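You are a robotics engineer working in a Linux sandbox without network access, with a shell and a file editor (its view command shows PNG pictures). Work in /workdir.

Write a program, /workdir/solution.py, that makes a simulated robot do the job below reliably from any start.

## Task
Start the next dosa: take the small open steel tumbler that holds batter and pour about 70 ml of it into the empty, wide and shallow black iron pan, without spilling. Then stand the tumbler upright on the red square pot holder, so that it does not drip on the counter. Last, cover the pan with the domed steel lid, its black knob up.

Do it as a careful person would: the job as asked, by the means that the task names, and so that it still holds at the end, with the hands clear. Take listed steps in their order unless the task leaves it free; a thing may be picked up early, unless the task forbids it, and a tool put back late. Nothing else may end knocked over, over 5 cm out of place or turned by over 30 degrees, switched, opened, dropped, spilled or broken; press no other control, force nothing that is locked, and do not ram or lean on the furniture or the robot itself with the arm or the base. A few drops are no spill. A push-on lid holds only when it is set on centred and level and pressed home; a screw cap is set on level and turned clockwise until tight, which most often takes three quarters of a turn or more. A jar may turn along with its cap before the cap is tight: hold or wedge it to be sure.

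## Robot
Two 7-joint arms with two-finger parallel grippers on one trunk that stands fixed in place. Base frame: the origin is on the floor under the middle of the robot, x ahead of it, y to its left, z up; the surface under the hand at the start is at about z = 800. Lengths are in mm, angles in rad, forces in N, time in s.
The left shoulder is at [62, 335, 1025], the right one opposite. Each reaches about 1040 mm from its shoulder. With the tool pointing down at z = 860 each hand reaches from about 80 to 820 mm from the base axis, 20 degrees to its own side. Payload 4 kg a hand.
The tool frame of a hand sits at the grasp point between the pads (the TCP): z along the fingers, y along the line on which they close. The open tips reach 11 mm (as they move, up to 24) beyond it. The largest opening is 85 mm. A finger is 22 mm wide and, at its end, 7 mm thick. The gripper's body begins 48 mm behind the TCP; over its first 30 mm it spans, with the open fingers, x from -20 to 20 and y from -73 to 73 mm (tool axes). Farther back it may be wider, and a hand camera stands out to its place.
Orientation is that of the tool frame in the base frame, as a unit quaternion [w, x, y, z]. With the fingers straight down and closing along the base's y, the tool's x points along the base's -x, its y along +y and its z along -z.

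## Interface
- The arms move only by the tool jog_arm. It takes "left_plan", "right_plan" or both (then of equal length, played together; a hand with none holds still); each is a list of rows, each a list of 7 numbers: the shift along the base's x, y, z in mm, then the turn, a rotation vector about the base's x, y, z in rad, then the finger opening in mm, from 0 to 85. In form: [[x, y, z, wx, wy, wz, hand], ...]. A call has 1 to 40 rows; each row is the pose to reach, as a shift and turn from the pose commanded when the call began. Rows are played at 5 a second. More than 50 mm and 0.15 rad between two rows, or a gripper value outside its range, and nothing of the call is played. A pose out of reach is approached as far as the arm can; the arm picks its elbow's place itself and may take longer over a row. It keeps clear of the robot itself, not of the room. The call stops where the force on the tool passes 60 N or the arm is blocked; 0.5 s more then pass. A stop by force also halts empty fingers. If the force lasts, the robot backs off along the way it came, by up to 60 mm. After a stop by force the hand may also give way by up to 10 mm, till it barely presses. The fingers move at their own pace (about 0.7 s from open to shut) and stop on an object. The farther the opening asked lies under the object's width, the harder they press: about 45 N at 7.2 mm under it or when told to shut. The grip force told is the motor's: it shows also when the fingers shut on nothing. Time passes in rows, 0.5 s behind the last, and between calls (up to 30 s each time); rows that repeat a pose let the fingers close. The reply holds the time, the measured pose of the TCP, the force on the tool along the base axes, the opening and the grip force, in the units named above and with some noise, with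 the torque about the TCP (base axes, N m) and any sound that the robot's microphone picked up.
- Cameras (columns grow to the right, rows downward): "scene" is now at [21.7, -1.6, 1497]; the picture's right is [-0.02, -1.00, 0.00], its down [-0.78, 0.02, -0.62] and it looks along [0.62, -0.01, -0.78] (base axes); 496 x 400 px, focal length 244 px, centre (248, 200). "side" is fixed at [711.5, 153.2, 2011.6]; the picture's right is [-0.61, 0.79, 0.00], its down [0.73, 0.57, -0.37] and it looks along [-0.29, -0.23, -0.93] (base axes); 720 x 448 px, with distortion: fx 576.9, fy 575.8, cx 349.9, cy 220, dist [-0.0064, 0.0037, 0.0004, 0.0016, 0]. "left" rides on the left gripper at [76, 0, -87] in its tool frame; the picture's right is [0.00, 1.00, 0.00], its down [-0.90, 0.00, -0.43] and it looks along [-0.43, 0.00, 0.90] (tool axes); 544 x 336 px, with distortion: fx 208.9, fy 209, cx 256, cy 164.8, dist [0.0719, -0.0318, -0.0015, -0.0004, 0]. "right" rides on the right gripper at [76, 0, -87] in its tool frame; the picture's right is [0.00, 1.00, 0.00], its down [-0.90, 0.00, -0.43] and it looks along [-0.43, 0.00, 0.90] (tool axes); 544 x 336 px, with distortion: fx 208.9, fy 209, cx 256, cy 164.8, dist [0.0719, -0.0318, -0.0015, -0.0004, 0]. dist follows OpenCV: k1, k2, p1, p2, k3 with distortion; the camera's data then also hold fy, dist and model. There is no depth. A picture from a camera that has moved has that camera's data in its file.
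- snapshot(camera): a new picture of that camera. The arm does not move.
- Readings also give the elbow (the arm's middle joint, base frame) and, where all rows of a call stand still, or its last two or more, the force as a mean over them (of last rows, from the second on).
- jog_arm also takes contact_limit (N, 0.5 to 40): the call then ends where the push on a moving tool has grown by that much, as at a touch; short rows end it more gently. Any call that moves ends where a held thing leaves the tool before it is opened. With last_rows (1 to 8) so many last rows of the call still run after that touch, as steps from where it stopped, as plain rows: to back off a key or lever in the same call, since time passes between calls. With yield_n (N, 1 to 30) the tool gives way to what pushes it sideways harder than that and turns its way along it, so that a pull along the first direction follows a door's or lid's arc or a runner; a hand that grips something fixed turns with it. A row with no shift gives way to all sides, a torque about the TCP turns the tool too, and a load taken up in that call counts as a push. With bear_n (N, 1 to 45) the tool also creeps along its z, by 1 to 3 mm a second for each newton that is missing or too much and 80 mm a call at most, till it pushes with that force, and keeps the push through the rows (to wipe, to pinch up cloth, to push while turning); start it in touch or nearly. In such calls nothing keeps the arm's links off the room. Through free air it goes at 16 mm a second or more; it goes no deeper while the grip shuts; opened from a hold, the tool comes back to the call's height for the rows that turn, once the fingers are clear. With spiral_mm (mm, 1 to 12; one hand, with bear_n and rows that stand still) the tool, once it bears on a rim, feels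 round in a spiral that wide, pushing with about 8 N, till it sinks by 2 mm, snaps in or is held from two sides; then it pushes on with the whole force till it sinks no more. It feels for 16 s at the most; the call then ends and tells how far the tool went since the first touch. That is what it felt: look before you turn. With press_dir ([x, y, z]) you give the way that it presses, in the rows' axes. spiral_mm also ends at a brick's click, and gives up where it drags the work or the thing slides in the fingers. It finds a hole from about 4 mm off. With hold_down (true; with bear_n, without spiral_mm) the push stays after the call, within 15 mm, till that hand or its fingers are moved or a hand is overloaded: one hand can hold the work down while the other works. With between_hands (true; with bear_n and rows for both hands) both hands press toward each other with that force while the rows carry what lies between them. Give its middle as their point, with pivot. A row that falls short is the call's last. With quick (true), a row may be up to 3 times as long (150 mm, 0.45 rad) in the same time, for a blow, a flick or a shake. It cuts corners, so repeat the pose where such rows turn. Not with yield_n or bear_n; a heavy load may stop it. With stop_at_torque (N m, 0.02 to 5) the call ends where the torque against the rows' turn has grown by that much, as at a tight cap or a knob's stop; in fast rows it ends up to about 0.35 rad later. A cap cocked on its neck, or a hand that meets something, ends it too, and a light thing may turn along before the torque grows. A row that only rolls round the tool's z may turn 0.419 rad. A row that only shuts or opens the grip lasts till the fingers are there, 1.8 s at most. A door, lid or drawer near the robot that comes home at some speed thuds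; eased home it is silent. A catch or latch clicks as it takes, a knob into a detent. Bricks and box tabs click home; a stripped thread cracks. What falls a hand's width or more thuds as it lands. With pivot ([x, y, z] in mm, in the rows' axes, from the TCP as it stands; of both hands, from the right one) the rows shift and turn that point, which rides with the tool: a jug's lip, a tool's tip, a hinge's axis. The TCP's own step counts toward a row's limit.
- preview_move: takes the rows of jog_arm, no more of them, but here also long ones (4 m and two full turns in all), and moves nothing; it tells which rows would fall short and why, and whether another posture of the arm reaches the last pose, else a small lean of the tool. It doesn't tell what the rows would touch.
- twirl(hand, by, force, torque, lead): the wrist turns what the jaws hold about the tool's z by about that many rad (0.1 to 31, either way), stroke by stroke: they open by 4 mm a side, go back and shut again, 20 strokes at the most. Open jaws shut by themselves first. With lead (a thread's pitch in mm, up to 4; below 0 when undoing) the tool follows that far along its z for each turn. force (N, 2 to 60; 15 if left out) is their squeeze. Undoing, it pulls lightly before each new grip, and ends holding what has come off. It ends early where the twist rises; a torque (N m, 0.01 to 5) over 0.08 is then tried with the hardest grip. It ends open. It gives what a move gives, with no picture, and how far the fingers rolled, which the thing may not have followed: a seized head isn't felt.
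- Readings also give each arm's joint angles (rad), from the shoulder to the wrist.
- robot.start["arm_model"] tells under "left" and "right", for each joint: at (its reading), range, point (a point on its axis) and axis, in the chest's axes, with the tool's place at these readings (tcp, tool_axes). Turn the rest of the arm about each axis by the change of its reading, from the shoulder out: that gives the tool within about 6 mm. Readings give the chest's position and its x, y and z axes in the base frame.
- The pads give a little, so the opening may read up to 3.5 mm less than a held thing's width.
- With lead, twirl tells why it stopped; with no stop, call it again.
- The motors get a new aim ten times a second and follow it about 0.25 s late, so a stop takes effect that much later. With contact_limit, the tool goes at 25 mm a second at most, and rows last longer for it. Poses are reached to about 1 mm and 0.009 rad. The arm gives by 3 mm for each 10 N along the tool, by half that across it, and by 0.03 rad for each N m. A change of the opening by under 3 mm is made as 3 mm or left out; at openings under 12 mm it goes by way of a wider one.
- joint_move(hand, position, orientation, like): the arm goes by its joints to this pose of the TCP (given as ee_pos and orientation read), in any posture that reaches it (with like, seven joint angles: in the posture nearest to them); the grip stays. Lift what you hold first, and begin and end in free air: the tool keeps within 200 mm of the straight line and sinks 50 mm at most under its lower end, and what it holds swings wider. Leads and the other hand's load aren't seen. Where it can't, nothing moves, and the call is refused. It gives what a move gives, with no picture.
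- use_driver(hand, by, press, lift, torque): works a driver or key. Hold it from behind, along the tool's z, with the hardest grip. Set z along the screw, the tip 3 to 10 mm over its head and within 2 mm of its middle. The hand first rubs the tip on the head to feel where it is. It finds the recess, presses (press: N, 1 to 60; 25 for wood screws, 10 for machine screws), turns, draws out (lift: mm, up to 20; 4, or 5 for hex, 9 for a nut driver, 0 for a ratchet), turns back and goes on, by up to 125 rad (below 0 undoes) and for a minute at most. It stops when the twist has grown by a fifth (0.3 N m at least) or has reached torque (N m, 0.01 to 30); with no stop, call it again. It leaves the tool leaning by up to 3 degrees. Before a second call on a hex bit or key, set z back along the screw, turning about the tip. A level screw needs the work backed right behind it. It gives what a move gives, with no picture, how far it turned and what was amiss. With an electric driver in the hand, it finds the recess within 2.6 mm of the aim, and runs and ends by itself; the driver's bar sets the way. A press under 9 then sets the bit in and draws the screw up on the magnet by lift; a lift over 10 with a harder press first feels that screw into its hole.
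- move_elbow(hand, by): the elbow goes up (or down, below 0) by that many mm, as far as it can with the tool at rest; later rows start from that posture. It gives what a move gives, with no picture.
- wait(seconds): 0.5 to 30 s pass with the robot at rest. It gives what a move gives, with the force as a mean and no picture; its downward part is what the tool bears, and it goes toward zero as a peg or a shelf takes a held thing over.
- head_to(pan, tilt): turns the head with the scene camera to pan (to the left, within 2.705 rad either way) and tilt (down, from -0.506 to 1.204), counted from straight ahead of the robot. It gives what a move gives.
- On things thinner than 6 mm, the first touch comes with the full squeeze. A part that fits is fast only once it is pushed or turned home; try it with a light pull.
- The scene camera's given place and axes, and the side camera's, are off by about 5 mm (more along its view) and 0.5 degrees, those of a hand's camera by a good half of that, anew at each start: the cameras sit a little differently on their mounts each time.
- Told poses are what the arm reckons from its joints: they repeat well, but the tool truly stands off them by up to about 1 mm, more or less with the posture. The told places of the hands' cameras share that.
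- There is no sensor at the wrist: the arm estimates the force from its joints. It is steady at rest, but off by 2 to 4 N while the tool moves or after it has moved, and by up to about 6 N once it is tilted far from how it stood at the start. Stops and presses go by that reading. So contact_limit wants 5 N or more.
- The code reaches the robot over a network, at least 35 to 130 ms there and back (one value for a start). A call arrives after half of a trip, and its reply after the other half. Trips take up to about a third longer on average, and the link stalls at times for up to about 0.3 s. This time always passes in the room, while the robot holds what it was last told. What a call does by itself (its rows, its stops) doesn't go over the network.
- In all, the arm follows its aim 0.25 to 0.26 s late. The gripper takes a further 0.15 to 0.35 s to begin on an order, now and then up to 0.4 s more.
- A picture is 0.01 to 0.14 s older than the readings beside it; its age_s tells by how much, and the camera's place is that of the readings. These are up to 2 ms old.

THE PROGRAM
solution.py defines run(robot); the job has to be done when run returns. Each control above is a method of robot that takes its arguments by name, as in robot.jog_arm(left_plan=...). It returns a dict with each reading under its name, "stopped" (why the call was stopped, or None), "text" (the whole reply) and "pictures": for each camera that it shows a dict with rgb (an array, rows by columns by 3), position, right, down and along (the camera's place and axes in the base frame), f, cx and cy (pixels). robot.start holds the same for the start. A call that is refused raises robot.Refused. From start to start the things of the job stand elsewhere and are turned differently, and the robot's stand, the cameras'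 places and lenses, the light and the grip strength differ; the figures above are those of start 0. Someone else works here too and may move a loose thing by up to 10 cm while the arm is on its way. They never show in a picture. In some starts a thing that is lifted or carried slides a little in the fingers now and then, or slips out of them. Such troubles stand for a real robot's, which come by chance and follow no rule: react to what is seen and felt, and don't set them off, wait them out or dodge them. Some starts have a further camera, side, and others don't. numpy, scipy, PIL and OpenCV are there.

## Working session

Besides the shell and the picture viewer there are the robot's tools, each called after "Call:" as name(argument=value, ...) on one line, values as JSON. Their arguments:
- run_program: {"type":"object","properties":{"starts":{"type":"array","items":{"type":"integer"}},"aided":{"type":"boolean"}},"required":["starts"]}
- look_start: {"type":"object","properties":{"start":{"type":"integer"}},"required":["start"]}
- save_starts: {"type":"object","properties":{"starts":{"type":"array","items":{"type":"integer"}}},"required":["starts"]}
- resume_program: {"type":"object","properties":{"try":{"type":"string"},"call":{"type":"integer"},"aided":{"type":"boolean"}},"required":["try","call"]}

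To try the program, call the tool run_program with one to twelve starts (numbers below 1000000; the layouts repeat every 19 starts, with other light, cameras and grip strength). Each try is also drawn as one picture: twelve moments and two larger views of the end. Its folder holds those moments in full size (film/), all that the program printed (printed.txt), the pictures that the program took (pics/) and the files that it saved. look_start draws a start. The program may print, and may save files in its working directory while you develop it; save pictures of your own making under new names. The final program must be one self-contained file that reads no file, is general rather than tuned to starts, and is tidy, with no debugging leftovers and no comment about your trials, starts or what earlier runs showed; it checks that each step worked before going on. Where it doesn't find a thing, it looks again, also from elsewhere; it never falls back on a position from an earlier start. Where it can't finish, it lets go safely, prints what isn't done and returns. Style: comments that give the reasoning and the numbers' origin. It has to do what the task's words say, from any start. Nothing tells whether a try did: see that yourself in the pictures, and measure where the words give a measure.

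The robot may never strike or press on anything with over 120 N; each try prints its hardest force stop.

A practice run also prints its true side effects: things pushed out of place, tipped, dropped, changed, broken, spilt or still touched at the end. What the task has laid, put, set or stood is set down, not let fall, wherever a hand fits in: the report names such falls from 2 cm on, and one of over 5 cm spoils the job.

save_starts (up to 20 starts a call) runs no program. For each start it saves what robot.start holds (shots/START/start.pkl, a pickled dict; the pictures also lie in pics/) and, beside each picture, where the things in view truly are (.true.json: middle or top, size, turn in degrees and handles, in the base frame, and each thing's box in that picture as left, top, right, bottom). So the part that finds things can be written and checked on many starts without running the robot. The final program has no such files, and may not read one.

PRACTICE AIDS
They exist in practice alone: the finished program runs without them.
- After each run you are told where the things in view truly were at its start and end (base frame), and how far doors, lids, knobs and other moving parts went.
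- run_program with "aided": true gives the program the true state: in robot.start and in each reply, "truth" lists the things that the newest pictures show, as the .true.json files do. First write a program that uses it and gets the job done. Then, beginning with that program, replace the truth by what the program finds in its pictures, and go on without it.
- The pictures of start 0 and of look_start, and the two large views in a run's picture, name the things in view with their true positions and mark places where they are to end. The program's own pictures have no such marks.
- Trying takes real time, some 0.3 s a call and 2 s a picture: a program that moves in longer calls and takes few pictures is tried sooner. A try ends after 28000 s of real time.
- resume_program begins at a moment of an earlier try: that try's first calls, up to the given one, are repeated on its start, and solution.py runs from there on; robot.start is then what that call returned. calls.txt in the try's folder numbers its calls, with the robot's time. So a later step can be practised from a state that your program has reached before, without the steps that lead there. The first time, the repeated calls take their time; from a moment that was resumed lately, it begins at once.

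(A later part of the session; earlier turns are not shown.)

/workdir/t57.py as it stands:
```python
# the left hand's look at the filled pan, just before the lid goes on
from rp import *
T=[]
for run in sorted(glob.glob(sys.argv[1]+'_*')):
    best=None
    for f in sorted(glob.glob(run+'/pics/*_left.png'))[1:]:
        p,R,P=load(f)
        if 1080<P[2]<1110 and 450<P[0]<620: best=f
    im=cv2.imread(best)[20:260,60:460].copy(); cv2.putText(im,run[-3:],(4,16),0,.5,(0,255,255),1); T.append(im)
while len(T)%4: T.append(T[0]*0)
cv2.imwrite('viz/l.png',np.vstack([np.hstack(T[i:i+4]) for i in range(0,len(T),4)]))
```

Call:
run_program(starts=[220,221,222,223,224,225,226,227,228,229])

```text
start 220: the program ran to its end; ended at 221 s after 117 calls; force stops 0; side effects: none; picture: runs/045_start220/film.png
truly, at the start (base frame, mm): steel tumbler middle [299.0, 33.0, 848.0], turned -141.0 degrees; iron dosa pan middle [779.0, -79.0, 954.0], turned -101.0 degrees; pot holder middle [432.0, 445.0, 806.0], turned 150.0 degrees; steel pan lid middle [342.0, -221.0, 832.0], turned -92.0 degrees; right burner knob middle [588.0, -75.0, 881.0], turned to 0.0 degrees (shut 0.0, open 170.0); dinner plate middle [650.0, 128.0, 922.0], turned -90.0 degrees; ragi dosa middle [651.0, 131.0, 916.0], its own corners [[620.0, 221.0, 917.0], [557.0, 120.0, 911.0], [661.0, 37.0, 914.0], [745.0, 132.0, 916.0]], 100% lying open
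truly, at the end (base frame, mm): steel tumbler middle [435.0, 451.0, 858.0], turned 171.0 degrees; iron dosa pan middle [779.0, -79.0, 954.0], turned -101.0 degrees; pot holder middle [432.0, 444.0, 806.0], turned 150.0 degrees; steel pan lid middle [779.0, -79.0, 993.0], turned -36.0 degrees; lid middle [690.0, -495.0, 1079.0], turned 180.0 degrees
truly, parts that move: right burner knob turns from 0 (shut) to 170 (open) degrees: 0 at the start, 0 to 0 on the way, 0 at the end; middle burner knob turns from 0 (shut) to 170 (open) degrees: 0 at the start, 0 to 0 on the way, 0 at the end; left pot cupboard door turns from 0 (shut) to 108 (open) degrees: 0 at the start, 0 to 0 on the way, 0 at the end; left burner knob turns from 0 (shut) to 170 (open) degrees: 0 at the start, 0 to 0 on the way, 0 at the end; right pot cupboard door turns from 0 (shut) to 108 (open) degrees: 0 at the start, 0 to 0 on the way, 0 at the end
Poured about 70 ml.
Done: the batter is poured, the tumbler stands on the pot holder and the pan is covered.

start 221: the program ran to its end; ended at 214 s after 119 calls; force stops 0; side effects: none; picture: runs/045_start221/film.png
truly, at the start (base frame, mm): steel tumbler middle [284.0, 94.0, 848.0], turned -159.0 degrees; iron dosa pan middle [779.0, -29.0, 954.0], turned -101.0 degrees; pot holder middle [346.0, 288.0, 806.0], turned -18.0 degrees; steel pan lid middle [346.0, -107.0, 832.0], turned 178.0 degrees; right burner knob middle [588.0, -25.0, 881.0], turned to 0.0 degrees (shut 0.0, open 170.0); tongs middle [515.0, -325.0, 815.0], turned -87.0 degrees; oil spoon middle [565.0, -250.0, 807.0], turned 82.0 degrees
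truly, at the end (base frame, mm): steel tumbler middle [341.0, 274.0, 858.0], turned -172.0 degrees; iron dosa pan middle [779.0, -29.0, 954.0], turned -101.0 degrees; pot holder middle [346.0, 287.0, 806.0], turned -18.0 degrees; steel pan lid middle [780.0, -28.0, 993.0], turned -111.0 degrees
truly, parts that move: right burner knob turns from 0 (shut) to 170 (open) degrees: 0 at the start, 0 to 0 on the way, 0 at the end; middle burner knob turns from 0 (shut) to 170 (open) degrees: 0 at the start, 0 to 0 on the way, 0 at the end; left pot cupboard door turns from 0 (shut) to 108 (open) degrees: 0 at the start, 0 to 0 on the way, 0 at the end; left burner knob turns from 0 (shut) to 170 (open) degrees: 0 at the start, 0 to 0 on the way, 0 at the end
Poured about 70 ml.
Done: the batter is poured, the tumbler stands on the pot holder and the pan is covered.

start 222: the program ran to its end; ended at 216 s after 117 calls; force stops 0; side effects: none; picture: runs/045_start222/film.png
truly, at the start (base frame, mm): steel tumbler middle [280.0, 201.0, 848.0], turned -127.0 degrees; iron dosa pan middle [779.0, -79.0, 954.0], turned -101.0 degrees; pot holder middle [361.0, 373.0, 806.0], turned -4.0 degrees; steel pan lid middle [321.0, -197.0, 832.0], turned 16.0 degrees; right burner knob middle [588.0, -75.0, 881.0], turned to 0.0 degrees (shut 0.0, open 170.0); dinner plate middle [650.0, 128.0, 922.0], turned -90.0 degrees; ragi dosa middle [651.0, 131.0, 916.0], its own corners [[620.0, 221.0, 917.0], [557.0, 120.0, 911.0], [661.0, 37.0, 914.0], [745.0, 132.0, 916.0]], 100% lying open; left burner knob middle [588.0, 383.0, 881.0], turned to 0.0 degrees (shut 0.0, open 170.0)
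truly, at the end (base frame, mm): steel tumbler middle [361.0, 360.0, 858.0], turned -161.0 degrees; iron dosa pan middle [780.0, -80.0, 954.0], turned -101.0 degrees; pot holder middle [361.0, 373.0, 806.0], turned -4.0 degrees; steel pan lid middle [781.0, -81.0, 993.0], turned 80.0 degrees; lid middle [690.0, -495.0, 1079.0], turned 180.0 degrees
truly, parts that move: right burner knob turns from 0 (shut) to 170 (open) degrees: 0 at the start, 0 to 0 on the way, 0 at the end; left burner knob turns from 0 (shut) to 170 (open) degrees: 0 at the start, 0 to 0 on the way, 0 at the end; middle burner knob turns from 0 (shut) to 170 (open) degrees: 0 at the start, 0 to 0 on the way, 0 at the end; left pot cupboard door turns from 0 (shut) to 108 (open) degrees: 0 at the start, 0 to 0 on the way, 0 at the end; right pot cupboard door turns from 0 (shut) to 108 (open) degrees: 0 at the start, 0 to 0 on the way, 0 at the end
Poured about 70 ml.
Done: the batter is poured, the tumbler stands on the pot holder and the pan is covered.

start 223: the program ran to its end; ended at 213 s after 117 calls; force stops 0; side effects: none; picture: runs/045_start223/film.png
truly, at the start (base frame, mm): steel tumbler middle [255.0, 182.0, 848.0], turned -107.0 degrees; iron dosa pan middle [779.0, -79.0, 954.0], turned -101.0 degrees; pot holder middle [449.0, 251.0, 806.0], turned -96.0 degrees; steel pan lid middle [319.0, -98.0, 832.0], turned -84.0 degrees; right burner knob middle [588.0, -75.0, 881.0], turned to 0.0 degrees (shut 0.0, open 170.0); dinner plate middle [650.0, 128.0, 922.0], turned -90.0 degrees; ragi dosa middle [651.0, 131.0, 916.0], its own corners [[620.0, 221.0, 917.0], [557.0, 120.0, 911.0], [661.0, 37.0, 914.0], [745.0, 132.0, 916.0]], 100%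 lying open
truly, at the end (base frame, mm): steel tumbler middle [433.0, 229.0, 859.0], turned -131.0 degrees; iron dosa pan middle [779.0, -79.0, 954.0], turned -101.0 degrees; pot holder middle [449.0, 250.0, 806.0], turned -96.0 degrees; steel pan lid middle [784.0, -78.0, 993.0], turned -18.0 degrees; lid middle [690.0, -495.0, 1079.0], turned 180.0 degrees
truly, parts that move: right burner knob turns from 0 (shut) to 170 (open) degrees: 0 at the start, 0 to 0 on the way, 0 at the end; middle burner knob turns from 0 (shut) to 170 (open) degrees: 0 at the start, 0 to 0 on the way, 0 at the end; left burner knob turns from 0 (shut) to 170 (open) degrees: 0 at the start, 0 to 0 on the way, 0 at the end; left pot cupboard door turns from 0 (shut) to 108 (open) degrees: 0 at the start, 0 to 0 on the way, 0 at the end
Poured about 70 ml.
Done: the batter is poured, the tumbler stands on the pot holder and the pan is covered.

start 224: the program ran to its end; ended at 220 s after 117 calls; force stops 0; side effects: none; picture: runs/045_start224/film.png
truly, at the start (base frame, mm): steel tumbler middle [350.0, 107.0, 848.0], turned 154.0 degrees; iron dosa pan middle [779.0, -79.0, 954.0], turned -101.0 degrees; pot holder middle [447.0, 381.0, 806.0], turned 85.0 degrees; steel pan lid middle [307.0, -167.0, 832.0], turned 70.0 degrees; right burner knob middle [588.0, -75.0, 881.0], turned to 0.0 degrees (shut 0.0, open 170.0); dinner plate middle [650.0, 128.0, 922.0], turned -90.0 degrees
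truly, at the end (base frame, mm): steel tumbler middle [466.0, 371.0, 858.0], turned 112.0 degrees; iron dosa pan middle [779.0, -79.0, 954.0], turned -101.0 degrees; pot holder middle [448.0, 381.0, 806.0], turned 85.0 degrees; steel pan lid middle [779.0, -80.0, 993.0], turned 136.0 degrees; lid middle [690.0, -495.0, 1079.0], turned 180.0 degrees
truly, parts that move: right burner knob turns from 0 (shut) to 170 (open) degrees: 0 at the start, 0 to 0 on the way, 0 at the end; middle burner knob turns from 0 (shut) to 170 (open) degrees: 0 at the start, 0 to 0 on the way, 0 at the end; left burner knob turns from 0 (shut) to 170 (open) degrees: 0 at the start, 0 to 0 on the way, 0 at the end; left pot cupboard door turns from 0 (shut) to 108 (open) degrees: 0 at the start, 0 to 0 on the way, 0 at the end
Poured about 70 ml.
Done: the batter is poured, the tumbler stands on the pot holder and the pan is covered.

start 225: the program ran to its end; ended at 221 s after 117 calls; force stops 0; side effects: none; picture: runs/045_start225/film.png
truly, at the start (base frame, mm): steel tumbler middle [288.0, -7.0, 848.0], turned -43.0 degrees; iron dosa pan middle [779.0, -79.0, 954.0], turned -101.0 degrees; pot holder middle [453.0, 326.0, 806.0], turned -40.0 degrees; steel pan lid middle [299.0, -358.0, 832.0], turned -93.0 degrees; dinner plate middle [649.0, 128.0, 922.0], turned -90.0 degrees; right burner knob middle [588.0, -74.0, 881.0], turned to 0.0 degrees (shut 0.0, open 170.0); ragi dosa middle [651.0, 131.0, 916.0], its own corners [[620.0, 221.0, 917.0], [557.0, 120.0, 911.0], [661.0, 37.0, 914.0], [745.0, 132.0, 916.0]], 100% lying open; tongs middle [515.0, -375.0, 815.0], turned -87.0 degrees; oil spoon middle [565.0, -300.0, 807.0], turned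 82.0 degrees; paprika jar middle [690.0, -495.0, 1045.0], turned 180.0 degrees; lid middle [722.0, -363.0, 940.0], turned -72.0 degrees; wooden spatula middle [687.0, -294.0, 869.0], turned -178.0 degrees; lid middle [685.0, -495.0, 957.0], turned 180.0 degrees
truly, at the end (base frame, mm): steel tumbler middle [450.0, 317.0, 858.0], turned -93.0 degrees; iron dosa pan middle [779.0, -79.0, 954.0], turned -101.0 degrees; pot holder middle [453.0, 326.0, 806.0], turned -40.0 degrees; steel pan lid middle [780.0, -80.0, 993.0], turned -52.0 degrees; lid middle [690.0, -495.0, 1079.0], turned 180.0 degrees
truly, parts that move: right burner knob turns from 0 (shut) to 170 (open) degrees: 0 at the start, 0 to 0 on the way, 0 at the end; middle burner knob turns from 0 (shut) to 170 (open) degrees: 0 at the start, 0 to 0 on the way, 0 at the end; left pot cupboard door turns from 0 (shut) to 108 (open) degrees: 0 at the start, 0 to 0 on the way, 0 at the end; left burner knob turns from 0 (shut) to 170 (open) degrees: 0 at the start, 0 to 0 on the way, 0 at the end; right pot cupboard door turns from 0 (shut) to 108 (open) degrees: 0 at the start, 0 to 0 on the way, 0 at the end
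Poured about 70 ml.
Done: the batter is poured, the tumbler stands on the pot holder and the pan is covered.

start 226: the program ran to its end; ended at 366 s after 193 calls; force stops 0; side effects: none; picture: runs/045_start226/film.png
truly, at the start (base frame, mm): steel tumbler middle [237.0, 169.0, 848.0], turned 51.0 degrees; iron dosa pan middle [779.0, -79.0, 954.0], turned -101.0 degrees; pot holder middle [398.0, 359.0, 806.0], turned -61.0 degrees; steel pan lid middle [399.0, -74.0, 832.0], turned -83.0 degrees; dinner plate middle [649.0, 128.0, 922.0], turned -90.0 degrees; right burner knob middle [588.0, -74.0, 881.0], turned to 0.0 degrees (shut 0.0, open 170.0); ragi dosa middle [651.0, 131.0, 916.0], its own corners [[620.0, 221.0, 917.0], [557.0, 120.0, 911.0], [661.0, 37.0, 914.0], [745.0, 132.0, 916.0]], 100% lying open; left burner knob middle [588.0, 383.0, 881.0], turned to 0.0 degrees (shut 0.0, open 170.0)
truly, at the end (base frame, mm): steel tumbler middle [391.0, 360.0, 858.0], turned 13.0 degrees; iron dosa pan middle [779.0, -79.0, 954.0], turned -101.0 degrees; pot holder middle [398.0, 359.0, 806.0], turned -61.0 degrees; steel pan lid middle [779.0, -80.0, 993.0], turned -28.0 degrees; lid middle [690.0, -495.0, 1079.0], turned 180.0 degrees
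truly, parts that move: right burner knob turns from 0 (shut) to 170 (open) degrees: 0 at the start, 0 to 0 on the way, 0 at the end; left burner knob turns from 0 (shut) to 170 (open) degrees: 0 at the start, 0 to 0 on the way, 0 at the end; middle burner knob turns from 0 (shut) to 170 (open) degrees: 0 at the start, 0 to 0 on the way, 0 at the end; left pot cupboard door turns from 0 (shut) to 108 (open) degrees: 0 at the start, 0 to 0 on the way, 0 at the end
Trying again, since the tumbler had slid in the fingers and needs a new grip.
Trying again, since the tumbler had slid in the fingers and needs a new grip.
Poured about 70 ml.
Done: the batter is poured, the tumbler stands on the pot holder and the pan is covered.

start 227: the program ran to its end; ended at 211 s after 119 calls; force stops 0; side effects: none; picture: runs/045_start227/film.png
truly, at the start (base frame, mm): steel tumbler middle [381.0, 135.0, 848.0], turned 179.0 degrees; iron dosa pan middle [779.0, -29.0, 954.0], turned -101.0 degrees; pot holder middle [294.0, 296.0, 806.0], turned 10.0 degrees; steel pan lid middle [296.0, -257.0, 832.0], turned -8.0 degrees; right burner knob middle [588.0, -25.0, 881.0], turned to 0.0 degrees (shut 0.0, open 170.0); dinner plate middle [650.0, 178.0, 922.0], turned -90.0 degrees
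truly, at the end (base frame, mm): steel tumbler middle [293.0, 283.0, 858.0], turned 177.0 degrees; iron dosa pan middle [779.0, -29.0, 954.0], turned -101.0 degrees; pot holder middle [294.0, 296.0, 806.0], turned 10.0 degrees; steel pan lid middle [780.0, -30.0, 993.0], turned 56.0 degrees
truly, parts that move: right burner knob turns from 0 (shut) to 170 (open) degrees: 0 at the start, 0 to 0 on the way, 0 at the end; middle burner knob turns from 0 (shut) to 170 (open) degrees: 0 at the start, 0 to 0 on the way, 0 at the end; left burner knob turns from 0 (shut) to 170 (open) degrees: 0 at the start, 0 to 0 on the way, 0 at the end; left pot cupboard door turns from 0 (shut) to 108 (open) degrees: 0 at the start, 0 to 0 on the way, 0 at the end; right pot cupboard door turns from 0 (shut) to 108 (open) degrees: 0 at the start, 0 to 0 on the way, 0 at the end
Poured about 70 ml.
Done: the batter is poured, the tumbler stands on the pot holder and the pan is covered.

start 228: the program ran to its end; ended at 218 s after 117 calls; force stops 0; side effects: none; picture: runs/045_start228/film.png
truly, at the start (base frame, mm): steel tumbler middle [438.0, -3.0, 848.0], turned 107.0 degrees; iron dosa pan middle [779.0, -79.0, 954.0], turned -101.0 degrees; pot holder middle [386.0, 297.0, 806.0], turned 159.0 degrees; steel pan lid middle [327.0, -220.0, 832.0], turned 88.0 degrees; dinner plate middle [650.0, 128.0, 922.0], turned -90.0 degrees; right burner knob middle [588.0, -75.0, 881.0], turned to 0.0 degrees (shut 0.0, open 170.0); ragi dosa middle [651.0, 131.0, 916.0], its own corners [[620.0, 221.0, 917.0], [557.0, 120.0, 911.0], [661.0, 37.0, 914.0], [745.0, 132.0, 916.0]], 100% lying open; oil spoon middle [565.0, -300.0, 807.0], turned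 82.0 degrees; left burner knob middle [588.0, 383.0, 881.0], turned to 0.0 degrees (shut 0.0, open 170.0)
truly, at the end (base frame, mm): steel tumbler middle [391.0, 310.0, 858.0], turned 87.0 degrees; iron dosa pan middle [779.0, -79.0, 954.0], turned -101.0 degrees; pot holder middle [385.0, 297.0, 806.0], turned 159.0 degrees; steel pan lid middle [779.0, -81.0, 993.0], turned 149.0 degrees; lid middle [690.0, -495.0, 1079.0], turned 180.0 degrees
truly, parts that move: right burner knob turns from 0 (shut) to 170 (open) degrees: 0 at the start, 0 to 0 on the way, 0 at the end; left burner knob turns from 0 (shut) to 170 (open) degrees: 0 at the start, 0 to 0 on the way, 0 at the end; middle burner knob turns from 0 (shut) to 170 (open) degrees: 0 at the start, 0 to 0 on the way, 0 at the end; right pot cupboard door turns from 0 (shut) to 108 (open) degrees: 0 at the start, 0 to 0 on the way, 0 at the end; left pot cupboard door turns from 0 (shut) to 108 (open) degrees: 0 at the start, 0 to 0 on the way, 0 at the end
Poured about 70 ml.
Done: the batter is poured, the tumbler stands on the pot holder and the pan is covered.

start 229: the program ran to its end; ended at 213 s after 117 calls; force stops 0; side effects: none; picture: runs/045_start229/film.png
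truly, at the start (base frame, mm): steel tumbler middle [378.0, 98.0, 848.0], turned 4.0 degrees; iron dosa pan middle [779.0, -29.0, 954.0], turned -101.0 degrees; pot holder middle [458.0, 341.0, 806.0], turned -47.0 degrees; steel pan lid middle [322.0, -83.0, 832.0], turned 92.0 degrees; right burner knob middle [588.0, -25.0, 881.0], turned to 0.0 degrees (shut 0.0, open 170.0); dinner plate middle [650.0, 178.0, 922.0], turned -90.0 degrees; ragi dosa middle [651.0, 181.0, 916.0], its own corners [[620.0, 271.0, 917.0], [558.0, 170.0, 911.0], [661.0, 87.0, 914.0], [745.0, 182.0, 916.0]], 100% lying open; tongs middle [515.0, -325.0, 815.0], turned -87.0 degrees; oil spoon middle [565.0, -250.0, 807.0], turned 82.0 degrees
truly, at the end (base frame, mm): steel tumbler middle [445.0, 337.0, 858.0], turned -26.0 degrees; iron dosa pan middle [779.0, -29.0, 954.0], turned -101.0 degrees; pot holder middle [458.0, 342.0, 806.0], turned -47.0 degrees; steel pan lid middle [779.0, -30.0, 993.0], turned 165.0 degrees
truly, parts that move: right burner knob turns from 0 (shut) to 170 (open) degrees: 0 at the start, 0 to 0 on the way, 0 at the end; middle burner knob turns from 0 (shut) to 170 (open) degrees: 0 at the start, 0 to 0 on the way, 0 at the end; left burner knob turns from 0 (shut) to 170 (open) degrees: 0 at the start, 0 to 0 on the way, 0 at the end; left pot cupboard door turns from 0 (shut) to 108 (open) degrees: 0 at the start, 0 to 0 on the way, 0 at the end
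Poured about 73 ml.
Done: the batter is poured, the tumbler stands on the pot holder and the pan is covered.
```

```bash
cd /workdir && python3 drips.py viz/drips.png runs/045_* && python3 t57.py runs/045 && OMP_NUM_THREADS=1 python3 rp2.py runs/045_start* 2>&1 | cut -c1-260; cmp solution.py old/final_v7.py && echo same
```

```text
220 [(247, 146, 3), (251, 148, 2), (254, 149, 1), (257, 150, 2), (139, 156, 1), (339, 160, 1), (253, 266, 1), (247, 280, 302), (259, 271, 1), (253, 287, 4), (258, 286, 2), (244, 290, 2)]
221 [(248, 150, 1), (119, 179, 1), (315, 200, 1), (226, 283, 350), (238, 283, 1), (226, 296, 1)]
222 [(258, 152, 2), (257, 155, 2), (400, 178, 4), (320, 199, 2), (188, 281, 584)]
223 [(288, 146, 97), (493, 159, 1), (332, 201, 1), (381, 207, 1), (199, 291, 448)]
224 [(52, 17, 2), (461, 139, 1), (466, 161, 1), (62, 183, 3), (48, 201, 1), (229, 247, 94), (220, 244, 7), (230, 256, 1)]
225 [(256, 109, 2), (260, 108, 1), (251, 111, 1), (253, 110, 2), (283, 110, 1), (285, 111, 1), (80, 145, 1), (25, 158, 2), (260, 278, 103), (271, 272, 2), (267, 283, 1)]
226 [(29, 159, 3), (3, 183, 1), (273, 230, 1), (198, 291, 439)]
227 [(37, 8, 1), (473, 137, 1), (58, 149, 1), (243, 156, 1), (249, 157, 4), (147, 160, 1), (21, 183, 1), (343, 206, 1), (216, 247, 197), (227, 242, 7), (206, 243, 9), (228, 246, 1), (204, 250, 2), (330, 256, 2)]
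228 [(50, 16, 3), (259, 162, 3), (256, 228, 7), (253, 230, 4)]
229 [(495, 71, 1), (231, 145, 4), (241, 148, 20), (246, 151, 1), (256, 150, 2), (472, 157, 1), (3, 159, 3), (351, 171, 3), (351, 184, 1), (223, 254, 65), (231, 246, 2), (215, 252, 12), (232, 256, 1), (214, 259, 11), (224, 263, 1)]
220 | g h30 126 | r h30 125/126 v0.56 | tilt 66.9 | r h30 58/61 v0.57 | tilt 68.5 | r h30 53/56 v0.56
221 | g h28 113 | r h28 126/110 v0.56 | tilt 70.1 | r h35 46/51 v0.49 | tilt 72.3 | r h35 46/44 v0.51
222 | g h24 110 | r h24 106/108 v0.60 | tilt 71.7 | r h24 45/46 v0.61 | tilt 73.9 | r h24 37/38 v0.60
223 | g h19 131 | r h26 145/128 v0.46 | tilt 65.9 | r h26 67/69 v0.44 | tilt 67.9 | r h26 58/62 v0.44
224 | g h23 103 | r h26 106/105 v0.48 | tilt 72.9 | r h26 42/45 v0.47 | tilt 75.9 | r h31 36/34 v0.45
225 | g h20 102 | r h20 100/104 v0.61 | tilt 73.5 | r h20 32/37 v0.61 | tilt 74.7 | r h20 26/32 v0.61
226 | g h27 131 | r h32 145/131 v0.42 | g h26 131 | r h22 141/131 v0.33 | g h25 131 | r h28 134/130 v0.52 | tilt 66.2 | r h28 68/68 v0.51 | tilt 67.6 | r h28 61/62 v0.51
227 | g h25 104 | r h25 102/104 v0.59 | tilt 73.0 | r h25 42/43 v0.59 | tilt 75.7 | r h25 33/35 v0.59
228 | g h25 130 | r h25 143/129 v0.60 | tilt 66.3 | r h25 68/69 v0.60 | tilt 68.7 | r h25 58/61 v0.60
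229 | g h22 108 | r h23 108/108 v0.62 | tilt 71.6 | r h22 49/48 v0.63 | tilt 74.3 | r h22 29/36 v0.67
same
```

View /workdir/viz/drips.png

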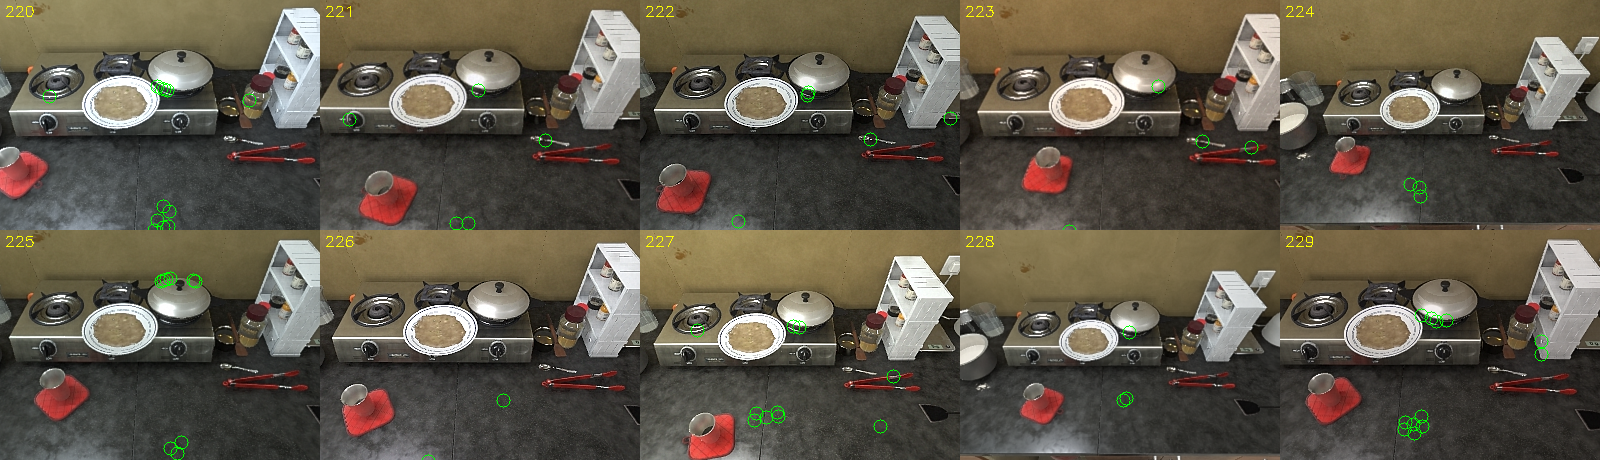

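View /workdir/viz/l.png

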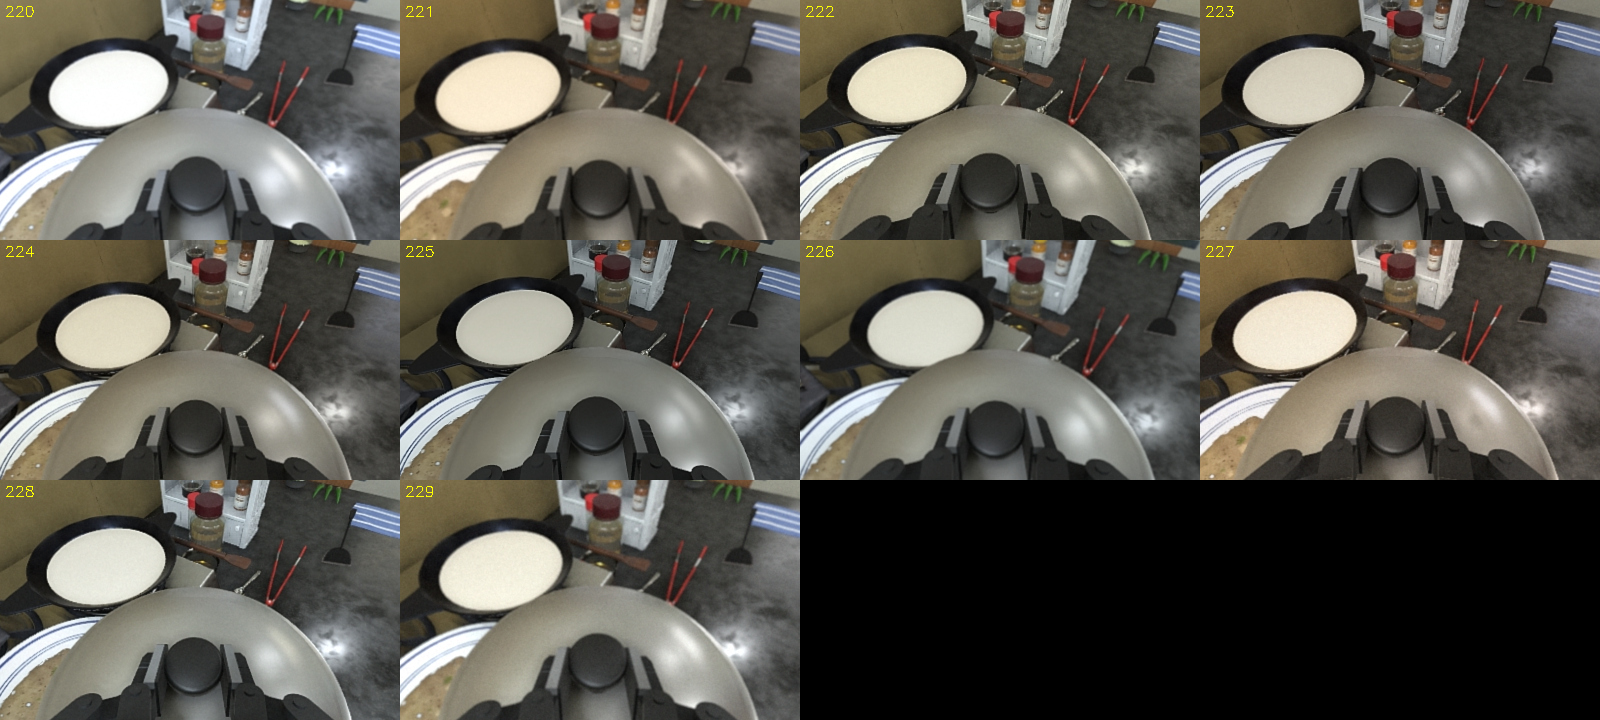

